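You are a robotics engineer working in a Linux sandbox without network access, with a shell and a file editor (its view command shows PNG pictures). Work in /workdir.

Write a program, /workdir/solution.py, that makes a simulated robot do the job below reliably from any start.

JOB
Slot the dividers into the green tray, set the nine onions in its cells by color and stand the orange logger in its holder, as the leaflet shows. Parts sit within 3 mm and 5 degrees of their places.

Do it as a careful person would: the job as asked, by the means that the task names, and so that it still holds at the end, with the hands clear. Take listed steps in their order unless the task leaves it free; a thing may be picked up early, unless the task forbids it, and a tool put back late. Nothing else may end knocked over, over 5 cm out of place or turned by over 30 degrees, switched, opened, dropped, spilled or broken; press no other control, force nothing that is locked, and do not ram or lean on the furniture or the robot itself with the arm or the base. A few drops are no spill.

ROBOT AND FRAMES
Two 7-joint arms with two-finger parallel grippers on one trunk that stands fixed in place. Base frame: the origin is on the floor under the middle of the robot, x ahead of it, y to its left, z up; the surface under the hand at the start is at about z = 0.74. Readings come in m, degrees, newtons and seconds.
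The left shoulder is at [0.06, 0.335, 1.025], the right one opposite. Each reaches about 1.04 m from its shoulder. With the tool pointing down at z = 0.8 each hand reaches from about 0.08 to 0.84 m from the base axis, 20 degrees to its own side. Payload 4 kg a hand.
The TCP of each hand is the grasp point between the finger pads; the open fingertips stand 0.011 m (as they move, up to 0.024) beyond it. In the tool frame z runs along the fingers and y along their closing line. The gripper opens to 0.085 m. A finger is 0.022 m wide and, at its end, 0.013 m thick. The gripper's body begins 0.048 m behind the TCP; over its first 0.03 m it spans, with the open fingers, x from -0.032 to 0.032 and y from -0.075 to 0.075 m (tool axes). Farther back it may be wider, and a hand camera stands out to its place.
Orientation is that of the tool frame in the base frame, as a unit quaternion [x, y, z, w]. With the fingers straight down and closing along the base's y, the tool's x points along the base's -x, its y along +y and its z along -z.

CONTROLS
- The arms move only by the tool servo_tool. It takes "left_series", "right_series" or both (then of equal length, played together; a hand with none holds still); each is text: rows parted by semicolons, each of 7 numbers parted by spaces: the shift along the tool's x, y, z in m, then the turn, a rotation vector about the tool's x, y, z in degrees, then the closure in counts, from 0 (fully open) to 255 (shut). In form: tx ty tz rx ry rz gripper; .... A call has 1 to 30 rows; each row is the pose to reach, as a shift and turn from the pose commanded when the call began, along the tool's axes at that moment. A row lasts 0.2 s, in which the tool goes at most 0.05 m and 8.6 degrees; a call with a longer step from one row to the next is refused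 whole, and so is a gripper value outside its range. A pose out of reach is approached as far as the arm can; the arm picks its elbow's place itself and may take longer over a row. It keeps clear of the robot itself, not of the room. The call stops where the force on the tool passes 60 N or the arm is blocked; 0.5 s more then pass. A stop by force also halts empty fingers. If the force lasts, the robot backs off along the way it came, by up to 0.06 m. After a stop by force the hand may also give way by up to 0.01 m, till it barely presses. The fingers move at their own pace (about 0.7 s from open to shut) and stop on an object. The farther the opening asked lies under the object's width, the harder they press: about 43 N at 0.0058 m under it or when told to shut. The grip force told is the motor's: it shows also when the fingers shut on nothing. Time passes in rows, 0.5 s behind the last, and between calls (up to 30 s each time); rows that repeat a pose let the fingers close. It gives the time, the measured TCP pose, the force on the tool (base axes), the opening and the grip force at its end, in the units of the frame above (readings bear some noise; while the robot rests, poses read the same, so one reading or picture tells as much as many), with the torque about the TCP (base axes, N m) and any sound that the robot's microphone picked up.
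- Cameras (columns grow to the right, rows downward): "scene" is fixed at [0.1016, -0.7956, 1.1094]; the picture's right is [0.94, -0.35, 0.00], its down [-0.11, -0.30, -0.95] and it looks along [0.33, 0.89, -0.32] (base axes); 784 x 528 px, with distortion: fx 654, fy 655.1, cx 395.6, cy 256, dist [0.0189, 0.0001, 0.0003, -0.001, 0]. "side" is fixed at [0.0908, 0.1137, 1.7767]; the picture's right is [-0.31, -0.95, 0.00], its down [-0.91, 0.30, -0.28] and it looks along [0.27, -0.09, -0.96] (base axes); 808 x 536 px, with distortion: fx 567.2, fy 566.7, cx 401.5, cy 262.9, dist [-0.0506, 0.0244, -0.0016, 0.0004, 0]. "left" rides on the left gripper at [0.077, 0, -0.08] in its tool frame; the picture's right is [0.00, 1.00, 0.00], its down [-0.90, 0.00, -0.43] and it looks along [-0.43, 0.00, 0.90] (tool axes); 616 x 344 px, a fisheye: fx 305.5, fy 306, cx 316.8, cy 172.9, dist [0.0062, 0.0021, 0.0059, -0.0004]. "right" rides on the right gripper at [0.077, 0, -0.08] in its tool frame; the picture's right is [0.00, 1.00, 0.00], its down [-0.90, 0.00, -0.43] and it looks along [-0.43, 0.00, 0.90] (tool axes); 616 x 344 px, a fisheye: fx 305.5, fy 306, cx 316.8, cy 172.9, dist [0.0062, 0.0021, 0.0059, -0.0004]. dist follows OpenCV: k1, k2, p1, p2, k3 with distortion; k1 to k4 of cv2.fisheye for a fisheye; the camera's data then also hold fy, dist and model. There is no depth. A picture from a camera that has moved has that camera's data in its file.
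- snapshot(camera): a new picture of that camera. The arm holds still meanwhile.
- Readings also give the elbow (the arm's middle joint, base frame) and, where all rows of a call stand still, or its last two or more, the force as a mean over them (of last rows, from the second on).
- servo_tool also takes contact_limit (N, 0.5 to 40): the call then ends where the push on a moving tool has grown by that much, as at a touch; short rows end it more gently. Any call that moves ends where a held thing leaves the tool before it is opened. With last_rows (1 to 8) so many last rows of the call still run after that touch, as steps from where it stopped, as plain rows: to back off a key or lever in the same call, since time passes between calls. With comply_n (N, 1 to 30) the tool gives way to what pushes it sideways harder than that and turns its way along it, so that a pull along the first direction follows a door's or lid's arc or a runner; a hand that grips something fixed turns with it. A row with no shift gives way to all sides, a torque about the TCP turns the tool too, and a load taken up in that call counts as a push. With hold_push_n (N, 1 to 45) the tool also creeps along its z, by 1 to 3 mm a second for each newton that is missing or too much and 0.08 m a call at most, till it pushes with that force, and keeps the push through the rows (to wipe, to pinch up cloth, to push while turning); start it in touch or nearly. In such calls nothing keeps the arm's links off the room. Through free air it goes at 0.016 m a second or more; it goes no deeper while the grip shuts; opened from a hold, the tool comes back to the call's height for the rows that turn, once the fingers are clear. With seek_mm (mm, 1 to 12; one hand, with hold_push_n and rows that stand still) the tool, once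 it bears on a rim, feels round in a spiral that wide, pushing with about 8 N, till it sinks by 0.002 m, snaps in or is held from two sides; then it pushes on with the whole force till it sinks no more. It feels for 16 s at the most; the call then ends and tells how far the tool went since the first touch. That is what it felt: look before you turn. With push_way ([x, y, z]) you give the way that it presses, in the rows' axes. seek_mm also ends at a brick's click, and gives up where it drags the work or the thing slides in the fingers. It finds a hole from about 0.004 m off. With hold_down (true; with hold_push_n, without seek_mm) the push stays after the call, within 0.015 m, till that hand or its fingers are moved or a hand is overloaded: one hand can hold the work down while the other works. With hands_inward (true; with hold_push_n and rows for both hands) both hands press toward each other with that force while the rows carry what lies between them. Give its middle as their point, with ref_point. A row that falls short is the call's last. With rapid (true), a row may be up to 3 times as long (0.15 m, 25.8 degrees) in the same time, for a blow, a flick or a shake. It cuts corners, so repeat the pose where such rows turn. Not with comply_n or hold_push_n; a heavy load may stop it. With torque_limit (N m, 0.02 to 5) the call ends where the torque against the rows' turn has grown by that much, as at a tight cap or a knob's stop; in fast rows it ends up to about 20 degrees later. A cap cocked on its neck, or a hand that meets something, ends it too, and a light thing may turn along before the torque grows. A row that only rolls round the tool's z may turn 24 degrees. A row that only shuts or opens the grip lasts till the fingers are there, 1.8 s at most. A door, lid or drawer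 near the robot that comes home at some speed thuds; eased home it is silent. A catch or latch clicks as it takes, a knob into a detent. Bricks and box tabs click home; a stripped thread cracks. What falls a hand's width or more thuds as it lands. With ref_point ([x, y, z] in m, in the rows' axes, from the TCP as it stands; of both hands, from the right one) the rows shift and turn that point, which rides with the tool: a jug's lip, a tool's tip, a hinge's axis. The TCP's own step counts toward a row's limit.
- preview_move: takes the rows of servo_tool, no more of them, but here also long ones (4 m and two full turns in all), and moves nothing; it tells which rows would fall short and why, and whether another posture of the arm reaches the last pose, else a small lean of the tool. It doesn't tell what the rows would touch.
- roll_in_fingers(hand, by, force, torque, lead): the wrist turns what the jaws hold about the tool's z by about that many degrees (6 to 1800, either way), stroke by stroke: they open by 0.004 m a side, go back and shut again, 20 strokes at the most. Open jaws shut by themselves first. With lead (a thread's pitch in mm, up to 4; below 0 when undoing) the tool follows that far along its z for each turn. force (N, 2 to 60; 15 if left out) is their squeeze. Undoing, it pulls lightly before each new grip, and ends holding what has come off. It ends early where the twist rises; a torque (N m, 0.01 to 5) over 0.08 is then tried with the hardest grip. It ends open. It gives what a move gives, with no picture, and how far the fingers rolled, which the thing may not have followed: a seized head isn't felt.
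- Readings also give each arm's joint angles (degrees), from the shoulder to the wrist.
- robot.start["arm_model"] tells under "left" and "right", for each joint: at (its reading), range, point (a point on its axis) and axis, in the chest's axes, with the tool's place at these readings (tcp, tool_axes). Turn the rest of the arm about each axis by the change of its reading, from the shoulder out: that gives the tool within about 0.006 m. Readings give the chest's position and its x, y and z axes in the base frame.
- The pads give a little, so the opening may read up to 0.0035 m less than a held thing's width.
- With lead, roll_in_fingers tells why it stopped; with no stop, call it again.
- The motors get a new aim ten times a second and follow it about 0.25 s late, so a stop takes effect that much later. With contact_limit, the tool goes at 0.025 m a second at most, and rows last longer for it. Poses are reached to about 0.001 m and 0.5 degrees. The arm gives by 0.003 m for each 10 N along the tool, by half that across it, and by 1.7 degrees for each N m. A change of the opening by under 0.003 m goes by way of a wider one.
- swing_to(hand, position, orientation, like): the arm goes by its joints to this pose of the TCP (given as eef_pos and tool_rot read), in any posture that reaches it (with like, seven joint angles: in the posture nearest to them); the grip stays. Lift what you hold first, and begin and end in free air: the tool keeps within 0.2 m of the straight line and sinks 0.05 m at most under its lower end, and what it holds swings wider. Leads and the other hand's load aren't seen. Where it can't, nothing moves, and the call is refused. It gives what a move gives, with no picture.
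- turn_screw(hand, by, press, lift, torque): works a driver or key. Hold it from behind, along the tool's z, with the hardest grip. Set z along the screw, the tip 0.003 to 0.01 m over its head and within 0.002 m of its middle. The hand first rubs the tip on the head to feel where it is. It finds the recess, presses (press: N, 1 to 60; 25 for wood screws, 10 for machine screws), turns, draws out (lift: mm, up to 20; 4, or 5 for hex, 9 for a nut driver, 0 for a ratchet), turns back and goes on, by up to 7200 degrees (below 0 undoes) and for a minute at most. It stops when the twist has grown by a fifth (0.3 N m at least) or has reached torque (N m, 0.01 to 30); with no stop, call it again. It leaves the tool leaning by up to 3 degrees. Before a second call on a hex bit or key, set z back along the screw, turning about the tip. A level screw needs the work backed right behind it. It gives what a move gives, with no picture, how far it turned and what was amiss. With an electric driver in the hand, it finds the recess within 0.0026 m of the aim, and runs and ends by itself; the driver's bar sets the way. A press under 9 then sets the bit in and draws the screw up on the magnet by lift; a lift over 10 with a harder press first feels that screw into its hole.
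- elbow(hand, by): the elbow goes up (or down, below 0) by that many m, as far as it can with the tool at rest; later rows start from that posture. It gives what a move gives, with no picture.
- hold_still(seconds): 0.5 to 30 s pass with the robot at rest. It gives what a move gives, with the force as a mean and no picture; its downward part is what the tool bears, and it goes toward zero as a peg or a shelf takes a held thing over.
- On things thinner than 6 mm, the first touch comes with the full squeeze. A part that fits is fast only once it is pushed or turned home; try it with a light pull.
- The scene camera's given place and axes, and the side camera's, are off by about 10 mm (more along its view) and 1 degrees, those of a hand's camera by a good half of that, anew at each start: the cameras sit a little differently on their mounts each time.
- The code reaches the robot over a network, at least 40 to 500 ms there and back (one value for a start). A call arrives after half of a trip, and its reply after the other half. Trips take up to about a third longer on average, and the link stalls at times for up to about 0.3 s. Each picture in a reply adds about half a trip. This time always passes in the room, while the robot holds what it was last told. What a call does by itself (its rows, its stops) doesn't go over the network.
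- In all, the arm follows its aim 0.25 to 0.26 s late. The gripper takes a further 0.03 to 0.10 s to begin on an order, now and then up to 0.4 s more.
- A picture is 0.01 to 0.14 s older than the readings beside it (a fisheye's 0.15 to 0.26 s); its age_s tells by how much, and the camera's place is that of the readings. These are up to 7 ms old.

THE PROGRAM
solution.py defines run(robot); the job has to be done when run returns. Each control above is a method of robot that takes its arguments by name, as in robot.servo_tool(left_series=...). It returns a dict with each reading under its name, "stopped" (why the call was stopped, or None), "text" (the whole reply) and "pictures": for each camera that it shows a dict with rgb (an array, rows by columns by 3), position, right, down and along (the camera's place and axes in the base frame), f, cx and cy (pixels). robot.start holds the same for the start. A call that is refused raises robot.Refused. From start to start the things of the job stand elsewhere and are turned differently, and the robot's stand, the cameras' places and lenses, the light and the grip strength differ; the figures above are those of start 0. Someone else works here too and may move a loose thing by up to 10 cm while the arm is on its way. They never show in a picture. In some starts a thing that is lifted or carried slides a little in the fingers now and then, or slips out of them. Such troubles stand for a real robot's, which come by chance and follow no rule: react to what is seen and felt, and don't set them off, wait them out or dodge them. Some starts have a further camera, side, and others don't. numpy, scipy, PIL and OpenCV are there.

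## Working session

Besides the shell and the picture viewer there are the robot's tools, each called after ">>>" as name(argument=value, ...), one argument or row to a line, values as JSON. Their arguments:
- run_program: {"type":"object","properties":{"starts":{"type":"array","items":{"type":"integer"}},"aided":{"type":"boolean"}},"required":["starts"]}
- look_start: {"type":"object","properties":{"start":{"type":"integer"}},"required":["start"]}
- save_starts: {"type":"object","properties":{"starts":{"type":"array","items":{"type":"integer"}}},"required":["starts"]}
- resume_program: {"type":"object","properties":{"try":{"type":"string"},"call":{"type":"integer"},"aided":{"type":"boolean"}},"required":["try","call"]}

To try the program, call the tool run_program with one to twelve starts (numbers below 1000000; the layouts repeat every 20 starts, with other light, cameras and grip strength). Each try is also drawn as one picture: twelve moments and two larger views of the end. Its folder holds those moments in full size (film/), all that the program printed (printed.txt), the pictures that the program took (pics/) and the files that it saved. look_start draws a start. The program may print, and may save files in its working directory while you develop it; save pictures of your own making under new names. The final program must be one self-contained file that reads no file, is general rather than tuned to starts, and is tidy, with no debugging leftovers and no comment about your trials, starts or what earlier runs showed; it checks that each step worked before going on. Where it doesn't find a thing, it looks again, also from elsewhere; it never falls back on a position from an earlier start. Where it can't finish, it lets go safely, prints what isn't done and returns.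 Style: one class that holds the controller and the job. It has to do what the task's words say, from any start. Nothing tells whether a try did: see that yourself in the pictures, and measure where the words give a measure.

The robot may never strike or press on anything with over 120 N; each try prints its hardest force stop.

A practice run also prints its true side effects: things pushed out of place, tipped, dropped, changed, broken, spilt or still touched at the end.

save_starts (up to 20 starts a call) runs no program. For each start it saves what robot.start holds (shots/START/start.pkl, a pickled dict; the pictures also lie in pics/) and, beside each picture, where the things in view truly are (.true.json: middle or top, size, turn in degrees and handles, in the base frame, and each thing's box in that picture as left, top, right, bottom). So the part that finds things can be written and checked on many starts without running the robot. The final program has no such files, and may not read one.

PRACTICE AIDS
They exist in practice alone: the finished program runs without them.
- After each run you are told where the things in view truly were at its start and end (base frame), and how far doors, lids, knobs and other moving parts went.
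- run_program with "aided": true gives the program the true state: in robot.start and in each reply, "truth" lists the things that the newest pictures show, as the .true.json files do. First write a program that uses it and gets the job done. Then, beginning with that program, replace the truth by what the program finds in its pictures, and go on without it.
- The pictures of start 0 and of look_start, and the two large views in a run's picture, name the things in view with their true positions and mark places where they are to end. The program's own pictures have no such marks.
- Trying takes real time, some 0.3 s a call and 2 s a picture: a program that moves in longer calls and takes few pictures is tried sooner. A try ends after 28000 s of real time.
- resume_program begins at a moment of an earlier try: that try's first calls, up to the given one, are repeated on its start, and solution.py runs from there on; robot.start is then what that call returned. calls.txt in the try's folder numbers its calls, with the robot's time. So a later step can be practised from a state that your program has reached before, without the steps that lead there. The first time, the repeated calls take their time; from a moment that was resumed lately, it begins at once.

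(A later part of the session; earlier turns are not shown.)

>>> run_program(
  starts=[3,5,6,7,8,9],
  aided=true,
)

```text
start 3: the program ran to its end; ended at 654 s after 326 calls; force stops 0; side effects: none; picture: runs/008_start3/film.png
truly, at the start (base frame, m): trial tray middle [0.354, 0.13, 0.758], turned -94.0 degrees; white divider middle [0.354, 0.398, 0.766], turned -29.0 degrees; blue divider middle [0.389, 0.461, 0.766], turned -29.0 degrees; white divider middle [0.337, 0.366, 0.766], turned -29.0 degrees; blue divider middle [0.371, 0.43, 0.766], turned -29.0 degrees; humidity logger middle [0.525, 0.221, 0.769], turned -90.0 degrees; small white onion middle [0.392, -0.182, 0.761], turned -94.0 degrees; small brown onion middle [0.565, -0.21, 0.762], turned -76.0 degrees; small red onion middle [0.302, -0.093, 0.761], turned 116.0 degrees; small brown onion middle [0.533, 0.013, 0.762], turned 8.0 degrees; small red onion middle [0.276, -0.205, 0.761], turned 133.0 degrees; small white onion middle [0.525, -0.091, 0.761], turned 124.0 degrees; small red onion middle [0.516, -0.293, 0.761], turned -119.0 degrees; small white onion middle [0.437, -0.087, 0.761], turned 139.0 degrees; small brown onion middle [0.373, -0.253, 0.762], turned 69.0 degrees; leaflet middle [0.718, 0.141, 0.873], turned -83.0 degrees
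truly, at the end (base frame, m): trial tray middle [0.356, 0.126, 0.758], turned -94.0 degrees; white divider middle [0.331, 0.143, 0.761], turned -94.0 degrees; blue divider middle [0.372, 0.181, 0.761], turned -4.0 degrees; white divider middle [0.405, 0.138, 0.761], turned -94.0 degrees; blue divider middle [0.366, 0.101, 0.761], turned -4.0 degrees; humidity logger middle [0.437, -0.002, 0.774], turned -100.0 degrees; small white onion middle [0.362, 0.061, 0.766], turned -77.0 degrees; small brown onion middle [0.295, 0.147, 0.767], turned -48.0 degrees; small red onion middle [0.288, 0.067, 0.766], turned 113.0 degrees; small brown onion middle [0.375, 0.223, 0.767], turned -8.0 degrees; small red onion middle [0.447, 0.216, 0.766], turned 158.0 degrees; small white onion middle [0.444, 0.135, 0.766], turned 131.0 degrees; small red onion middle [0.369, 0.14, 0.766], turned -92.0 degrees; small white onion middle [0.301, 0.225, 0.766], turned 146.0 degrees; small brown onion middle [0.437, 0.056, 0.767], turned 75.0 degrees; brown mailer left inner wall middle [0.363, -0.556, 0.741], turned to 0.0 degrees (shut 90.0, open 0.0)
truly, parts that move: brown mailer left inner wall turns from 90 (shut) to 0 (open) degrees: 0 at the start, 0 to 0 on the way, 0 at the end
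calls 327 secs 739 fails []

start 5: the program ran to its end; ended at 1376 s after 696 calls; force stops 0; side effects: none; picture: runs/008_start5/film.png
truly, at the start (base frame, m): trial tray middle [0.355, 0.16, 0.758], turned -87.0 degrees; white divider middle [0.347, 0.425, 0.766], turned -15.0 degrees; blue divider middle [0.366, 0.495, 0.766], turned -15.0 degrees; white divider middle [0.337, 0.39, 0.766], turned -15.0 degrees; blue divider middle [0.356, 0.46, 0.766], turned -15.0 degrees; humidity logger middle [0.517, 0.303, 0.769], turned -17.0 degrees; small white onion middle [0.39, -0.137, 0.761], turned -139.0 degrees; small brown onion middle [0.459, -0.283, 0.762], turned -126.0 degrees; small red onion middle [0.269, -0.075, 0.761], turned 150.0 degrees; small brown onion middle [0.452, -0.041, 0.762], turned 4.0 degrees; small red onion middle [0.285, -0.338, 0.761], turned 90.0 degrees; small white onion middle [0.548, -0.144, 0.761], turned 127.0 degrees; small red onion middle [0.359, -0.28, 0.761], turned -7.0 degrees; small white onion middle [0.357, -0.042, 0.761], turned -83.0 degrees; small brown onion middle [0.301, -0.208, 0.762], turned 74.0 degrees; wooden comb stand middle [0.352, 0.443, 0.75], turned -105.0 degrees
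truly, at the end (base frame, m): trial tray middle [0.357, 0.158, 0.758], turned -87.0 degrees; white divider middle [0.331, 0.172, 0.761], turned -87.0 degrees; blue divider middle [0.365, 0.213, 0.761], turned 3.0 degrees; white divider middle [0.404, 0.176, 0.761], turned -87.0 degrees; blue divider middle [0.37, 0.133, 0.761], turned 3.0 degrees; humidity logger middle [0.517, 0.303, 0.769], turned -17.0 degrees; small white onion middle [0.29, 0.249, 0.766], turned -125.0 degrees; small brown onion middle [0.447, 0.097, 0.767], turned -91.0 degrees; small red onion middle [0.298, 0.089, 0.766], turned 144.0 degrees; small brown onion middle [0.294, 0.17, 0.767], turned 9.0 degrees; small red onion middle [0.435, 0.258, 0.766], turned 124.0 degrees; small white onion middle [0.442, 0.178, 0.766], turned 152.0 degrees; small red onion middle [0.369, 0.174, 0.766], turned 27.0 degrees; small white onion middle [0.372, 0.094, 0.766], turned -78.0 degrees; small brown onion middle [0.362, 0.254, 0.767], turned 107.0 degrees; brown mailer left inner wall middle [0.363, -0.556, 0.741], turned to 0.0 degrees (shut 90.0, open 0.0)
truly, parts that move: brown mailer left inner wall turns from 90 (shut) to 0 (open) degrees: 0 at the start, 0 to 0 on the way, 0 at the end
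CRASH RuntimeError('gave up') ['    ~~~~~~~~~~~~^^^^^^^^^^^^^^^^^^^', '  File "solution.py", line 1065, in attempt']
calls 697 secs 1588 fails ["'the logger could not be stood in its cup')"]

start 6: the program ran to its end; ended at 158 s after 101 calls; force stops 0; side effects: none; picture: runs/008_start6/film.png
truly, at the start (base frame, m): trial tray middle [0.365, 0.18, 0.758], turned -87.0 degrees; white divider middle [0.42, 0.439, 0.766], turned 8.0 degrees; blue divider middle [0.41, 0.511, 0.766], turned 8.0 degrees; white divider middle [0.425, 0.404, 0.766], turned 8.0 degrees; blue divider middle [0.415, 0.475, 0.766], turned 8.0 degrees; humidity logger middle [0.553, 0.277, 0.769], turned -110.0 degrees; small white onion middle [0.394, -0.129, 0.761], turned -15.0 degrees; small brown onion middle [0.498, -0.187, 0.762], turned -122.0 degrees; small red onion middle [0.259, -0.012, 0.761], turned 148.0 degrees; small brown onion middle [0.575, 0.078, 0.762], turned 51.0 degrees; small red onion middle [0.264, -0.276, 0.761], turned -19.0 degrees; small white onion middle [0.528, -0.014, 0.761], turned -178.0 degrees; small red onion middle [0.431, -0.27, 0.761], turned 27.0 degrees; small white onion middle [0.426, -0.038, 0.761], turned 149.0 degrees; small brown onion middle [0.298, -0.101, 0.762], turned 24.0 degrees; wooden comb stand middle [0.418, 0.457, 0.75], turned -82.0 degrees
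truly, at the end (base frame, m): trial tray middle [0.365, 0.18, 0.758], turned -87.0 degrees; white divider middle [0.42, 0.439, 0.766], turned 8.0 degrees; blue divider middle [0.41, 0.511, 0.766], turned 8.0 degrees; white divider middle [0.425, 0.404, 0.766], turned 8.0 degrees; blue divider middle [0.415, 0.475, 0.766], turned 8.0 degrees; humidity logger middle [0.553, 0.277, 0.769], turned -110.0 degrees; small white onion middle [0.394, -0.129, 0.761], turned -15.0 degrees; small brown onion middle [0.498, -0.187, 0.762], turned -122.0 degrees; small red onion middle [0.259, -0.012, 0.761], turned 148.0 degrees; small brown onion middle [0.575, 0.078, 0.762], turned 51.0 degrees; small red onion middle [0.264, -0.276, 0.761], turned -19.0 degrees; small white onion middle [0.528, -0.014, 0.761], turned -178.0 degrees; small red onion middle [0.431, -0.27, 0.761], turned 27.0 degrees; small white onion middle [0.426, -0.038, 0.761], turned 149.0 degrees; small brown onion middle [0.298, -0.101, 0.762], turned 24.0 degrees; wooden comb stand middle [0.418, 0.457, 0.75], turned -82.0 degrees
truly, parts that move: brown mailer left outer wall turns from 90 (shut) to 0 (open) degrees: -0 at the start, -0 to -0 on the way, -0 at the end
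CRASH RuntimeError('gave up') ['    ~~~~~~~~~~~~^^^^^^^^^^^^^^^^^^^^^^^^^^^^^^^^^^^^^^^^^^^', '  File "solution.py", line 1065, in attempt']
calls 102 secs 220 fails ["'no white divider was found in the rack')"]

start 7: the program ran to its end; ended at 1257 s after 651 calls; force stops 0; side effects: none; picture: runs/008_start7/film.png
truly, at the start (base frame, m): trial tray middle [0.538, 0.11, 0.758], turned -87.0 degrees; white divider middle [0.495, 0.366, 0.766], turned 5.0 degrees; blue divider middle [0.489, 0.438, 0.766], turned 5.0 degrees; white divider middle [0.499, 0.33, 0.766], turned 5.0 degrees; blue divider middle [0.492, 0.402, 0.766], turned 5.0 degrees; humidity logger middle [0.777, 0.331, 0.769], turned -133.0 degrees; small white onion middle [0.436, -0.218, 0.761], turned -118.0 degrees; small brown onion middle [0.574, -0.302, 0.762], turned -96.0 degrees; small red onion middle [0.38, -0.103, 0.761], turned -151.0 degrees; small brown onion middle [0.545, -0.09, 0.762], turned -8.0 degrees; small red onion middle [0.454, -0.402, 0.761], turned 169.0 degrees; small white onion middle [0.666, -0.153, 0.761], turned 176.0 degrees; small red onion middle [0.386, -0.313, 0.761], turned -26.0 degrees; small white onion middle [0.469, -0.108, 0.761], turned 65.0 degrees; small brown onion middle [0.356, -0.198, 0.762], turned 90.0 degrees; wooden comb stand middle [0.494, 0.384, 0.75], turned -85.0 degrees
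truly, at the end (base frame, m): trial tray middle [0.54, 0.107, 0.758], turned -87.0 degrees; white divider middle [0.514, 0.122, 0.761], turned -87.0 degrees; blue divider middle [0.548, 0.163, 0.761], turned 3.0 degrees; white divider middle [0.587, 0.125, 0.761], turned -87.0 degrees; blue divider middle [0.553, 0.084, 0.761], turned 3.0 degrees; humidity logger middle [0.777, 0.331, 0.769], turned -133.0 degrees; small white onion middle [0.472, 0.199, 0.766], turned -95.0 degrees; small brown onion middle [0.478, 0.119, 0.767], turned -53.0 degrees; small red onion middle [0.619, 0.208, 0.766], turned -140.0 degrees; small brown onion middle [0.547, 0.203, 0.767], turned -6.0 degrees; small red onion middle [0.55, 0.124, 0.766], turned -135.0 degrees; small white onion middle [0.556, 0.042, 0.766], turned 71.0 degrees; small red onion middle [0.481, 0.038, 0.766], turned 20.0 degrees; small white onion middle [0.624, 0.126, 0.766], turned 67.0 degrees; small brown onion middle [0.629, 0.047, 0.767], turned 113.0 degrees; brown mailer left inner wall middle [0.463, -0.606, 0.741], turned to 0.0 degrees (shut 90.0, open 0.0)
truly, parts that move: brown mailer left inner wall turns from 90 (shut) to 0 (open) degrees: 0 at the start, 0 to 0 on the way, 0 at the end; brown mailer left front ear turns from 90 (shut) to 0 (open) degrees: -0 at the start, -0 to -0 on the way, -0 at the end
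CRASH RuntimeError('gave up') ['    ~~~~~~~~~~~~^^^^^^^^^^^^^^^^^^^', '  File "solution.py", line 1065, in attempt']
calls 652 secs 1456 fails ["'the left arm could not finish a move')", "'the logger could not be stood in its cup')"]

start 8: the program ran to its end; ended at 1022 s after 527 calls; force stops 0; side effects: none; picture: runs/008_start8/film.png
truly, at the start (base frame, m): trial tray middle [0.431, 0.117, 0.758], turned -90.0 degrees; white divider middle [0.352, 0.352, 0.766], turned -20.0 degrees; blue divider middle [0.377, 0.419, 0.766], turned -20.0 degrees; white divider middle [0.339, 0.318, 0.766], turned -20.0 degrees; blue divider middle [0.364, 0.385, 0.766], turned -20.0 degrees; humidity logger middle [0.507, 0.289, 0.769], turned 58.0 degrees; small white onion middle [0.352, -0.248, 0.761], turned -101.0 degrees; small brown onion middle [0.549, -0.205, 0.762], turned -102.0 degrees; small red onion middle [0.278, -0.111, 0.761], turned 161.0 degrees; small brown onion middle [0.5, -0.111, 0.762], turned 24.0 degrees; small red onion middle [0.316, -0.406, 0.761], turned 80.0 degrees; small white onion middle [0.465, -0.236, 0.761], turned 117.0 degrees; small red onion middle [0.547, -0.366, 0.761], turned 140.0 degrees; small white onion middle [0.368, -0.105, 0.761], turned 121.0 degrees; small brown onion middle [0.275, -0.209, 0.762], turned 64.0 degrees; leaflet middle [0.735, -0.032, 0.873], turned -96.0 degrees
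truly, at the end (base frame, m): trial tray middle [0.434, 0.114, 0.758], turned -90.0 degrees; white divider middle [0.408, 0.13, 0.761], turned -90.0 degrees; blue divider middle [0.445, 0.169, 0.761], turned 0.0 degrees; white divider middle [0.482, 0.13, 0.761], turned -90.0 degrees; blue divider middle [0.445, 0.09, 0.761], turned 0.0 degrees; humidity logger middle [0.523, -0.008, 0.774], turned 79.0 degrees; small white onion middle [0.519, 0.13, 0.766], turned -80.0 degrees; small brown onion middle [0.518, 0.048, 0.767], turned -111.0 degrees; small red onion middle [0.519, 0.208, 0.766], turned 179.0 degrees; small brown onion middle [0.371, 0.13, 0.767], turned 35.0 degrees; small red onion middle [0.443, 0.129, 0.766], turned 140.0 degrees; small white onion middle [0.444, 0.05, 0.766], turned 148.0 degrees; small red onion middle [0.37, 0.049, 0.766], turned -179.0 degrees; small white onion middle [0.372, 0.21, 0.766], turned 121.0 degrees; small brown onion middle [0.444, 0.21, 0.767], turned 92.0 degrees; air nozzle middle [0.369, 0.621, 0.763], turned 180.0 degrees
truly, parts that move: brown mailer left inner wall turns from 90 (shut) to 0 (open) degrees: 0 at the start, 0 to 0 on the way, 0 at the end
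calls 528 secs 1187 fails ["'the logger could not be stood in its cup')", "'the logger was not found')"]

start 9: the program ran to its end; ended at 164 s after 100 calls; force stops 0; side effects: none; picture: runs/008_start9/film.png
truly, at the start (base frame, m): trial tray middle [0.404, 0.114, 0.758], turned -171.0 degrees; white divider middle [0.422, 0.345, 0.766], turned 17.0 degrees; blue divider middle [0.401, 0.414, 0.766], turned 17.0 degrees; white divider middle [0.432, 0.31, 0.766], turned 17.0 degrees; blue divider middle [0.411, 0.379, 0.766], turned 17.0 degrees; humidity logger middle [0.589, 0.304, 0.769], turned 146.0 degrees; small white onion middle [0.391, -0.229, 0.761], turned -97.0 degrees; small brown onion middle [0.472, -0.234, 0.762], turned -108.0 degrees; small red onion middle [0.266, -0.108, 0.761], turned 147.0 degrees; small brown onion middle [0.474, -0.146, 0.762], turned 27.0 degrees; small red onion middle [0.326, -0.381, 0.761], turned -120.0 degrees; small white onion middle [0.639, -0.229, 0.761], turned 73.0 degrees; small red onion middle [0.406, -0.397, 0.761], turned 63.0 degrees; small white onion middle [0.361, -0.129, 0.761], turned 155.0 degrees; small brown onion middle [0.305, -0.214, 0.762], turned 66.0 degrees; leaflet middle [0.764, 0.116, 0.873], turned -91.0 degrees
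truly, at the end (base frame, m): trial tray middle [0.404, 0.114, 0.758], turned -171.0 degrees; white divider middle [0.422, 0.345, 0.766], turned 17.0 degrees; blue divider middle [0.401, 0.414, 0.766], turned 17.0 degrees; white divider middle [0.432, 0.31, 0.766], turned 17.0 degrees; blue divider middle [0.411, 0.379, 0.766], turned 17.0 degrees; humidity logger middle [0.589, 0.304, 0.769], turned 146.0 degrees; small white onion middle [0.391, -0.229, 0.761], turned -97.0 degrees; small brown onion middle [0.472, -0.234, 0.762], turned -108.0 degrees; small red onion middle [0.266, -0.108, 0.761], turned 147.0 degrees; small brown onion middle [0.474, -0.146, 0.762], turned 27.0 degrees; small red onion middle [0.326, -0.381, 0.761], turned -120.0 degrees; small white onion middle [0.639, -0.229, 0.761], turned 73.0 degrees; small red onion middle [0.406, -0.397, 0.761], turned 63.0 degrees; small white onion middle [0.361, -0.129, 0.761], turned 155.0 degrees; small brown onion middle [0.305, -0.214, 0.762], turned 66.0 degrees; wooden comb stand middle [0.417, 0.362, 0.75], turned -73.0 degrees
truly, parts that move: brown mailer left inner wall turns from 90 (shut) to 0 (open) degrees: 0 at the start, 0 to 0 on the way, 0 at the end
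CRASH RuntimeError('gave up') ['    ~~~~~~~~~~~~^^^^^^^^^^^^^^^^^^^^^^^^^^^^^^^^^^^^^^^^^^^', '  File "solution.py", line 1065, in attempt']
calls 101 secs 219 fails ["'no white divider was found in the rack')"]
```

```bash
cd /workdir/dev; cat mk.sh; wc -l src/*.py; cat src/a_head.py src/b_vision.py
```

```text
cd /workdir/dev; cat src/[a-e]_*.py > job.py
if [ "$1" = final ]; then cp job.py ../solution.py; else cat job.py src/trace.py $1 src/harness.py > ../solution.py; fi
python3 -m py_compile ../solution.py
  102 src/a_head.py
  375 src/b_vision.py
   42 src/c_geom.py
  255 src/d_robot.py
  308 src/e_job.py
   64 src/harness.py
    2 src/trace.py
 1148 total
"""Slots the dividers into the trial tray, sets the onions in its cells and stands the logger in its cup.

Lengths are in metres and angles in degrees. A place is (x, y, yaw) on the table; a tool pose is
(x, y, z, yaw, pitch), with the fingers straight down at pitch 0. In the tray's frame the label
is at -y and the cup at +x.
"""
import itertools
from types import SimpleNamespace

import cv2
import numpy as np
from scipy.ndimage import gaussian_filter1d
from scipy.optimize import least_squares
from scipy.spatial.transform import Rotation

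HANDS = ('left', 'right')
SIDE = {'left': 1, 'right': -1}

TABLE, FLOOR, RIM = 0.740, 0.745, 0.777
TABLE_MIDDLE = np.array([0.50, 0.0])
TRAY_HALF = np.array([0.1217, 0.1127])
CELL_PITCH = np.array([0.080, 0.074])
CUP = np.array([0.138, 0.079])
CUP_RIM = 0.767
DIVIDER_LENGTH = {'white': 0.235, 'blue': 0.217}
DIVIDER_HEIGHT = 0.032
RACK_FLOOR = 0.750
RACK_SLOTS = (-0.054, -0.018, 0.018, 0.054)
ONION_RADIUS, ONION_WAIST = 0.0238, 0.0195
LOGGER_RADIUS, LOGGER_HEIGHT, CAP_HEIGHT = 0.012, 0.058, 0.020
LEAFLET_HALF_WIDTH, LEAFLET_DEPTH, LEAFLET_TOP, LEAFLET_LEAN = 0.21, 0.195, 1.01, np.radians(28)

WRIST = 0.31
CARRY, LOOK, HIGH = 0.88, 0.91, 1.0
CAMERA_BEHIND = 0.077
ROW_SHIFT, ROW_TURN = 0.045, 8.0
# The hand and wrist as balls: x, y, z in the tool's axes, and radius.
HAND_BALLS = np.array([(0, 0.03, 0.005, 0.025), (0, -0.03, 0.005, 0.025), (0, 0.045, -0.05, 0.04),
                       (0, -0.045, -0.05, 0.04), (0.08, 0, -0.09, 0.04), (0.04, 0, -0.17, 0.06),
                       (0, 0, -0.12, 0.055), (0, 0, -0.24, 0.055)])

# The leaflet's steps: each divider's place in the tray, then the onions from the back row on.
SLOTS = (('white', (0.0, 0.037, 0.0)), ('white', (0.0, -0.037, 0.0)),
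         ('blue', (0.040, 0.0, 90.0)), ('blue', (-0.040, 0.0, 90.0)))
CELLS = (('brown', (1, 1)), ('white', (0, 1)), ('red', (-1, 1)),
         ('white', (1, 0)), ('red', (0, 0)), ('brown', (-1, 0)),
         ('red', (1, -1)), ('brown', (0, -1)), ('white', (-1, -1)))

# Hue, its tolerance and the least saturation, in pictures balanced on the table's grey.
COLOURS = {'green': (168, 30, 0.14), 'print': (160, 45, 0.07), 'yellow': (78, 16, 0.40),
           'blue': (235, 25, 0.25), 'red': (-12, 20, 0.25), 'brown': (42, 18, 0.20),
           'orange': (29, 8, 0.42), 'wood': (22, 25, 0.09)}


def wrap(angle, period=360.0):
    return (angle + period / 2) % period - period / 2


def heading(yaw):
    return np.array([np.cos(np.radians(yaw)), np.sin(np.radians(yaw))])


def bearing(vector):
    return np.degrees(np.arctan2(vector[1], vector[0]))


def turned(points, yaw):
    cos, sin = heading(yaw)
    return np.asarray(points, float) @ np.array([[cos, sin], [-sin, cos]])


def placed(place, points):
    """Points given in the frame of a place, in the base frame."""
    return turned(points, place[2]) + place[:2]


def relative(place, points):
    """Points given in the base frame, in the frame of a place."""
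    return turned(np.asarray(points, float) - place[:2], -place[2])


def raised(points, height):
    points = np.asarray(points, float)
    return np.concatenate([points, np.broadcast_to(height, points.shape[:-1])[..., None]], -1)


def unit(vectors):
    return vectors / (np.linalg.norm(vectors, axis=-1, keepdims=True) + 1e-12)


def grid(xs, ys):
    return np.stack(np.meshgrid(xs, ys), -1)


def distance(a, b):
    return np.linalg.norm(np.asarray(a)[..., :2] - np.asarray(b)[..., :2], axis=-1)


def fingertip(gap):
    """How far the fingertips stand beyond the TCP at this opening."""
    return np.interp(gap, [0.022, 0.0485, 0.065, 0.085], [0.024, 0.0211, 0.0175, 0.011])


def make_view(picture, tcp, tool, gap, mount):
    """A hand camera's picture, balanced on the table and with the fingers masked out."""
    frame = Rotation.from_matrix(np.c_[picture['right'], picture['down'], picture['along']]).as_matrix()
    view = SimpleNamespace(tcp=tcp, frame=frame, dist=np.array(picture['dist']),
                           focal=np.array([picture['f'], picture['fy']]),
                           centre=np.array([picture['cx'], picture['cy']]))
    aim(view, mount)
    rgb = picture['rgb'].astype(np.float32)
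    pixels = grid(np.arange(rgb.shape[1]), np.arange(rgb.shape[0]))
    view.usable = (np.linalg.norm((pixels - view.centre) / view.focal, axis=-1) < 1.08).astype(np.float32)
    view.usable[:2] = view.usable[-2:] = view.usable[:, :2] = view.usable[:, -2:] = 0
    for side in (-1, 1):
        finger = [(x * half, side * (gap / 2 + y), fingertip(gap) - back)
                  for half, back, ys in ((0.012, -0.002, (-0.002, 0.010)), (0.012, 0.025, (0, 0.016)),
                                         (0.017, 0.052, (-0.008, 0.034 - 0.2 * gap)))
                  for x in (-1, 1) for y in ys]
        hull = cv2.convexHull(project(view, tcp + np.array(finger) @ tool.T).astype(np.int32))
        cv2.fillConvexPoly(view.usable, hull, 0)
        cv2.polylines(view.usable, [hull], True, 0, 9)
    table = raised(grid(np.arange(0.22, 0.8, 0.008), np.arange(-0.7, 0.7, 0.008)), TABLE)
    spots = project(view, table)
    greys = sample(rgb, spots)[sample(view.usable, spots) > 0.99]
    greys = greys[(np.ptp(greys, axis=1) < 0.23 * greys.max(1)) & (greys.max(1) > 70)]
    view.rgb = rgb / (np.median(greys, 0) if len(greys) > 30 else np.percentile(rgb, 80, (0, 1))).astype(np.float32)
    view.light = view.rgb.mean(-1)
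    view.hue, view.saturation = tint(cv2.GaussianBlur(view.rgb, (0, 0), 0.8))
    return view


def aim(view, mount):
    """Sets the camera's pose from its mount: a shift from the TCP and a turn, in its own axes."""
    view.eye = view.tcp + view.frame @ mount[:3]
    view.axes = view.frame @ Rotation.from_rotvec(mount[3:]).as_matrix()


def project(view, points):
    local = (points - view.eye) @ view.axes
    off_axis = np.hypot(local[..., 0], local[..., 1]) + 1e-12
    angle = np.minimum(np.arctan2(off_axis, local[..., 2]), 1.5)
    bent = angle * np.polyval(np.r_[view.dist[::-1], 1], angle ** 2)
    return view.centre + view.focal * local[..., :2] * (bent / off_axis)[..., None]


def sample(image, pixels):
    """The image's values at these pixels, and zero outside it."""
    flat = pixels.reshape(-1, 1, 2).astype(np.float32)
    parts = [cv2.remap(image, flat[k:k + 30000], None, cv2.INTER_LINEAR) for k in range(0, len(flat), 30000)]
    return np.concatenate(parts).reshape(pixels.shape[:-1] + image.shape[2:])


def sees(view, points):
    return sample(view.usable, project(view, points)) > 0.99


def tint(rgb):
    level = rgb.mean(-1) + 0.02
    a, b = (rgb[..., 0] - rgb[..., 1]) / level, (rgb[..., 1] - rgb[..., 2]) / level
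    return np.degrees(np.arctan2(b, a)), np.hypot(a, b)


def coloured(view, colour):
    """1 where the picture has this colour, else 0."""
    if colour == 'white':
        return ((view.saturation < 0.18) & (view.light > 0.7)).astype(np.float32)
    hue, tolerance, least = COLOURS[colour]
    return ((abs(wrap(view.hue - hue)) < tolerance) & (view.saturation > least)).astype(np.float32)


def share(view, colour, points):
    """The share of the visible ones among these points that has the colour."""
    visible = sees(view, points)
    return (sample(coloured(view, colour), project(view, points)) * visible).sum(-1) / np.maximum(visible.sum(-1), 1)


def patch(x, y, half_x, half_y):
    xs, ys = (np.linspace(-half, half, 1 + int(half / 0.0019)) * (half > 0) for half in (half_x, half_y))
    return grid(x + xs, y + ys).reshape(-1, 2)


def border(half_x, half_y, half_width):
    return np.concatenate([patch(side * half_x, 0, half_width, half_y) for side in (-1, 1)]
                          + [patch(0, side * half_y, half_x, half_width) for side in (-1, 1)])


def match(views, pattern, yaws, middle=TABLE_MIDDLE, span=(0.5, 0.85), cell=0.004):
    """The best place and score of a pattern, whose parts are (colour, height, points, weight)."""
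    spots = grid(*(np.arange(-half, half, cell) for half in span)) + middle
    layers = {}
    for colour, height, _, _ in pattern:
        if (colour, height) not in layers:
            votes, count = 0, 0
            for view in views:
                pixels = project(view, raised(spots, height))
                votes = votes + sample(coloured(view, colour) * view.usable, pixels)
                count = count + sample(view.usable, pixels)
            layers[colour, height] = votes / np.maximum(count, 1)
    reach = int(max(np.linalg.norm(part[2], axis=1).max() for part in pattern) / cell) + 2
    best = (None, -np.inf)
    for yaw in yaws:
        kernels = {key: np.zeros((2 * reach + 1, 2 * reach + 1), np.float32) for key in layers}
        for colour, height, points, weight in pattern:
            columns, rows = np.round(turned(points, yaw) / cell).astype(int).T + reach
            np.add.at(kernels[colour, height], (rows, columns), weight / len(points))
        score = sum(cv2.filter2D(layers[key], -1, kernels[key], borderType=cv2.BORDER_CONSTANT) for key in layers)
        if score.max() > best[1]:
            best = (np.r_[spots.reshape(-1, 2)[score.argmax()], yaw], float(score.max()))
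    return best


def search_tray(views):
    pattern = [('green', 0.765, patch(0, 0, 0.10, 0.09), 0.25),
               ('green', 0.765, border(*(TRAY_HALF - 0.008), 0.006), 0.5),
               ('green', 0.765, border(*(TRAY_HALF + 0.02), 0.012), -0.6),
               ('yellow', RIM, patch(0, -0.124, 0.032, 0.008), 0.25)]
    place, score = match(views, pattern, np.arange(0, 360, 4))
    return place if score > 0.4 else None


def search_rack(views):
    pattern = [('wood', 0.753, patch(0, 0, 0.068, 0.066), 1.0), ('wood', 0.753, border(0.086, 0.084, 0.01), -1.0),
               ('blue', 0.768, np.concatenate([patch(0, y, 0.107, 0.002) for y in RACK_SLOTS]), 2.0),
               ('blue', 0.768, border(0.125, 0.09, 0.01), -1.0)]
    place, score = match(views, pattern, np.arange(-90, 90, 3))
    return place if score > 0.55 else None


def search_leaflet(views):
    """The middle of the leaflet's foot, with y pointing behind it, found from its printed trays."""
    pattern = []
    for slope, columns in ((0.060, (-0.172, -0.007, 0.123)), (0.141, (-0.14, -0.007, 0.125)),
                           (0.228, (-0.14, -0.007, 0.125))):
        back, height = slope * np.sin(LEAFLET_LEAN), TABLE + slope * np.cos(LEAFLET_LEAN)
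        pattern += [('print', height, patch(x, back, 0.028, 0.012), 1 / 9) for x in columns]
        pattern += [('print', height, patch(x, back, 0.012, 0.012), -1 / 9) for x in (-0.075, 0.06, 0.19)]
    place, score = match(views, pattern, np.arange(-130, -49, 3), np.array([0.7, 0.0]), (0.4, 0.75))
    return place if score > 0.25 else None


def strongest_step(image, pixels, normals, window, signed=True):
    """Along each normal, the offset of the steepest fall (or change) of the image, and its size."""
    offsets = np.arange(-window - 3, window + 3.01, 0.25)
    profiles = sample(image, pixels[:, None] + offsets[:, None] * normals[:, None])
    slope = -4 * gaussian_filter1d(profiles, 3.5, axis=1, order=1)
    slope = slope if signed else np.linalg.norm(slope, axis=-1)
    rows, peak = np.arange(len(slope)), slope[:, 12:-12].argmax(1) + 12
    before, top, after = (slope[rows, peak + k] for k in (-1, 0, 1))
    return offsets[peak] + 0.25 * np.clip((before - after) / (2 * (before - 2 * top + after) - 1e-9), -1, 1), top


def tray_outline(view, tray):
    """Points of the tray's silhouette, with the wall's direction and normal at each."""
    outward = np.repeat([(1, 0), (-1, 0), (0, 1), (0, -1)], 40, axis=0)
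    along = abs(outward[:, ::-1])
    points = placed(tray, (outward + along * np.tile(np.linspace(-0.92, 0.92, 40), 4)[:, None]) * TRAY_HALF)
    outward, along = raised(turned(outward, tray[2]), 0), raised(turned(along, tray[2]), 0)
    facing = ((view.eye - raised(points, 0)) * outward).sum(1) > 0
    points = raised(points, np.where(facing, TABLE, RIM))
    grazing = unit(np.cross(along, view.eye - points))
    grazing *= np.sign((grazing * (outward + [0, 0, 0.01])).sum(1))[:, None]
    rounding = 0.001 * (grazing - outward - np.where(facing, -1, 1)[:, None] * [0, 0, 1])
    return points + rounding, along, outward, facing


def tray_edges(view, tray, window):
    """Where the green ends near the expected silhouette: which points, their pixels and normals."""
    points, along, outward, facing = tray_outline(view, tray)
    pixels = project(view, points)
    normals = unit(project(view, points + 0.001 * along) - pixels)[:, ::-1] * [1, -1]
    normals *= np.sign(((project(view, points + 0.001 * outward) - pixels) * normals).sum(1))[:, None]
    green = view.rgb[..., 1] - view.rgb[..., 0]
    found = pixels + strongest_step(green, pixels, normals, window)[0][:, None] * normals
    inside, outside = found - 3 * normals, found + 3 * normals
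    good = ((sample(green, inside) > 0.08) & (abs(sample(green, outside)) < 0.07)
            & (sample(view.light, outside) > 0.4)
            & (sample(view.usable, inside) > 0.99) & (sample(view.usable, outside) > 0.99))
    return np.flatnonzero(good), found[good], normals[good], np.where(facing, 0.3, 1.0)[good]


def fit_tray(views, tray, mount=None):
    """Fits the tray's place to its silhouette, and with it the camera's mount if one is given.

    Returns the place and the mount, or None where too little of the silhouette agrees.
    """
    def misfits(values):
        if mount is not None:
            for view in views:
                aim(view, mount + values[3:] * [1e-3, 1e-3, 1e-3, 2e-3, 2e-3, 2e-3])
        place = tray + values[:3] * [1e-3, 1e-3, 0.3]
        return [((project(view, tray_outline(view, place)[0][index]) - found) * normals).sum(1) * weight
                for view, (index, found, normals, weight) in zip(views, edges)]

    values = np.zeros(3 if mount is None else 9)
    for window in (22, 12, 5, 3):
        edges = [tray_edges(view, tray + values[:3] * [1e-3, 1e-3, 0.3], window) for view in views]
        values = least_squares(lambda v: np.concatenate(misfits(v) + [0.02 * v[:3], 0.1 * v[3:]]), values,
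                               loss='soft_l1', f_scale=0.3).x
    agreeing = [index[abs(misfit) < 0.9] for (index, *_), misfit in zip(edges, misfits(values))]
    for index, edge in zip(agreeing, edges):
        walls = np.bincount(index // 40, minlength=4)
        if min(walls[:2].sum(), walls[2:].sum()) < 10 or len(index) < 0.7 * len(edge[0]):
            return None
    place = tray + values[:3] * [1e-3, 1e-3, 0.3]
    return place, None if mount is None else mount + values[3:] * [1e-3, 1e-3, 1e-3, 2e-3, 2e-3, 2e-3]


def measure_divider(view, guess, colour, top):
    """The place of an upright divider whose top edge is seen from above near the guess, or None."""
    signal = view.light if colour == 'white' else view.rgb[..., 2] - view.rgb[..., 0]
    half = DIVIDER_LENGTH[colour] / 2

    def ridge(points):
        across = turned([0, 1], guess[2])
        strips = [np.mean([sample(signal, project(view, raised(points + (offset + k) * across, top)))
                           for k in (-0.0008, 0, 0.0008)], 0) for offset in (0, -0.0045, 0.0045)]
        return strips[0] - np.maximum(strips[1], strips[2]), strips[0] - (strips[1] + strips[2]) / 2

    along = np.linspace(-0.75, 0.75, 40) * half
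    lines = grid(np.arange(-0.012, 0.0121, 0.0004), np.arange(-0.12, 0.121, 0.004)).reshape(-1, 2)
    points = np.stack(np.broadcast_arrays(along, lines[:, :1] + lines[:, 1:] * along), -1)
    strength = np.tanh(ridge(placed(guess, points))[0] / 0.25).mean(1)
    offset, slope = lines[strength.argmax()]
    line = np.r_[placed(guess, [0, offset]), guess[2] + np.degrees(np.arctan(slope))]
    if strength.max() < 0.25 or share(view, colour, raised(placed(line, raised(along[:, None], 0)), top)) < 0.7:
        return None
    step = 0.0002
    along = np.arange(-half - 0.05, half + 0.05, step)
    points = placed(line, raised(along[:, None], 0))
    profile = ridge(points)[1]
    present = np.clip(profile / max(np.percentile(profile[abs(along) < half], 30), 0.03), -0.2, 1)
    count = round(2 * half / step)
    start = np.convolve(present - 0.5, np.ones(count), 'valid').argmax()
    rise = gaussian_filter1d(profile, 4, order=1)
    ends = []
    for index, sign in ((start, 1), (start + count, -1)):
        near = np.arange(max(index - 20, 0), min(index + 21, len(along)))
        ends.append(near[(sign * rise[near]).argmax()])
    if not sees(view, raised(points[ends], top)).all() or abs(np.ptp(along[ends]) - 2 * half) > 0.004:
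        return None
    weights = np.linalg.norm(raised(points[ends], top) - view.eye, axis=1) ** -4.0
    return np.r_[placed(line, [np.average(along[ends] + [half, -half], weights=weights), 0]), line[2]]


def ball_rim(view, centres, radius, count):
    """Pixels on the silhouettes of balls, with their outward normals."""
    sight = unit(centres - view.eye)
    first = unit(np.cross(sight, view.axes[:, 1]))
    angles = np.arange(count)[:, None] * 2 * np.pi / count
    spokes = np.cos(angles) * first[..., None, :] + np.sin(angles) * np.cross(sight, first)[..., None, :]
    sine = (radius / np.linalg.norm(centres - view.eye, axis=-1))[..., None, None]
    rim = centres[..., None, :] + radius * (np.sqrt(1 - sine ** 2) * spokes - sine * sight[..., None, :])
    pixels = project(view, rim)
    return pixels, unit(pixels - pixels.mean(-2, keepdims=True))


def roundness(view, centres, blur):
    """For each centre, how well an onion's silhouette there lies on the picture's edges (0 to 1)."""
    smooth = cv2.GaussianBlur(view.rgb, (0, 0), blur)
    dx, dy = (cv2.Sobel(smooth, -1, *order) * blur / 8 for order in ((1, 0), (0, 1)))
    tensor = np.dstack([(dx * dx - dy * dy).sum(-1), 2 * (dx * dy).sum(-1)])
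    tensor /= (dx * dx + dy * dy).sum(-1)[..., None] + 0.018 ** 2
    pixels, normals = ball_rim(view, centres, ONION_RADIUS, 24)
    doubled = np.stack([normals[..., 0] ** 2 - normals[..., 1] ** 2, 2 * normals[..., 0] * normals[..., 1]], -1)
    usable = sample(view.usable, pixels)
    return ((sample(tensor, pixels) * doubled).sum(-1) * usable).sum(-1) / np.maximum(usable.sum(-1), 21)


def fit_onion(view, guess, height):
    """The onion near the guess whose waist is at this height: its place, radius and colour, or None."""
    def rim(values):
        return ball_rim(view, np.r_[values[:2], height], values[2], 48)

    values = np.r_[guess, ONION_RADIUS]
    scale = view.focal[0] / np.linalg.norm(np.r_[guess, height] - view.eye)
    for window in (0.005, 0.003, 0.002):
        pixels, normals = rim(values)
        offsets, size = strongest_step(view.rgb, pixels, normals, max(2, round(window * scale)), signed=False)
        found = pixels + offsets[:, None] * normals
        good = (sample(view.usable, found) > 0.99) & (size > 0.015)
        if good.sum() < 26:
            return None
        fit = least_squares(lambda v: np.r_[((rim(v)[0] - found) * normals).sum(1)[good] / scale,
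                                            2 * (v[2] - ONION_RADIUS)],
                            values, loss='cauchy', f_scale=0.0005, x_scale=0.001)
        values = fit.x
    if (abs(fit.fun) < 0.0012).sum() < 26 or abs(values[2] - ONION_RADIUS) > 0.003:
        return None
    centre = np.r_[values[:2], height]
    skin = np.concatenate([ball_rim(view, centre, part * values[2], 24)[0] for part in (0.4, 0.6, 0.8)])
    skin = skin[sample(view.usable, skin) > 0.99]
    for colour in ('red', 'brown', 'white'):
        if sample(coloured(view, colour), skin).mean() > 0.7:
            return SimpleNamespace(spot=values[:2], radius=values[2], colour=colour)
    return None


def find_onions(view):
    """The onions that lie on the table or in the tray within the view's steep part."""
    height = TABLE + ONION_WAIST
    span = 1.25 * (view.eye[2] - height)
    axis = np.arange(-span, span, 0.003)
    centres = raised(grid(axis, axis) + view.eye[:2], height)
    wanted = sees(view, centres) & (distance(centres, view.eye) < span)
    score = np.zeros(wanted.shape, np.float32)
    score[wanted] = roundness(view, centres[wanted], 1.3)
    peaks = (score == cv2.dilate(score, np.ones((15, 15)))) & (score > 0.42)
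    onions = []
    for centre, value in zip(centres[peaks], score[peaks]):
        onion = fit_onion(view, centre[:2], height)
        if onion:
            onion.score = value
            onions.append(onion)
    return onions


def fit_cap(view, centre, axis):
    """Fits the logger's cap, at its height and along this axis, to the orange near centre; None if it is not there."""
    angles = np.arange(32) * 360 / 32
    normals = heading(angles).T
    across = unit(np.cross(axis, [0.3, 0.5, 0.4]))
    circle = normals @ np.array([across, np.cross(axis, across)])
    orange = view.rgb[..., 0] - view.rgb[..., 2]
    scale = view.focal[0] / np.linalg.norm(centre - view.eye)

    def rim(values):
        rings = [values[2] * circle + end * (CAP_HEIGHT / 2 - 0.0005) * axis for end in (-1, 1)]
        pixels = project(view, np.concatenate(rings) + np.r_[values[:2], centre[2]])
        return pixels[(pixels @ normals.T).argmax(0)]

    values = np.r_[centre[:2], LOGGER_RADIUS]
    for window in (0.006, 0.003, 0.002):
        pixels = rim(values)
        offsets, size = strongest_step(orange, pixels, normals, max(2, round(window * scale)))
        found = pixels + offsets[:, None] * normals
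        good = (sample(view.usable, found) > 0.99) & (size > 0.05)
        if good.sum() < 22:
            return None
        fit = least_squares(lambda v: ((rim(v) - found) * normals).sum(1)[good] / scale, values,
                            loss='cauchy', f_scale=0.0005, x_scale=0.001)
        values = fit.x
    if (abs(fit.fun) < 0.0012).sum() < 22 or abs(values[2] - LOGGER_RADIUS) > 0.0015:
        return None
    return np.r_[values[:2], centre[2]]


def to_plane(view, pixels, height):
    """Where the lines of sight through these pixels meet a level plane."""
    flat = (np.asarray(pixels, float) - view.centre) / view.focal
    angle = bent = np.linalg.norm(flat, axis=-1, keepdims=True)
    for _ in range(6):
        angle = bent / np.polyval(np.r_[view.dist[::-1], 1], angle ** 2)
    rays = np.concatenate([unit(flat) * np.sin(angle), np.cos(angle)], -1) @ view.axes.T
    return view.eye + rays * (height - view.eye[2]) / np.minimum(rays[..., 2:], -0.05)


def orange_spots(view, height):
    """Where orange patches of about the cap's size would be at this height."""
    mask = cv2.morphologyEx(coloured(view, 'orange') * view.usable, cv2.MORPH_CLOSE, np.ones((5, 5)))
    _, _, stats, middles = cv2.connectedComponentsWithStats(mask.astype(np.uint8))
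    spots = to_plane(view, middles[1:], height)
    areas = stats[1:, cv2.CC_STAT_AREA] * (np.linalg.norm(spots - view.eye, axis=1) / view.focal[0]) ** 2
    return spots[(areas > 2.2e-4) & (areas < 10e-4)]


def find_loggers(view, foot=TABLE):
    """The places of loggers that stand on this level: an orange cap of the right size with a green dot."""
    found = []
    for spot in orange_spots(view, foot + LOGGER_HEIGHT - CAP_HEIGHT / 2):
        cap = fit_cap(view, spot, np.array([0.0, 0.0, 1.0]))
        if cap is not None:
            top = project(view, raised(patch(*cap[:2], 0.002, 0.002), foot + LOGGER_HEIGHT))
            if tint(sample(view.rgb, top))[0].max() > 45:
                found.append(cap[:2])
    return found
```

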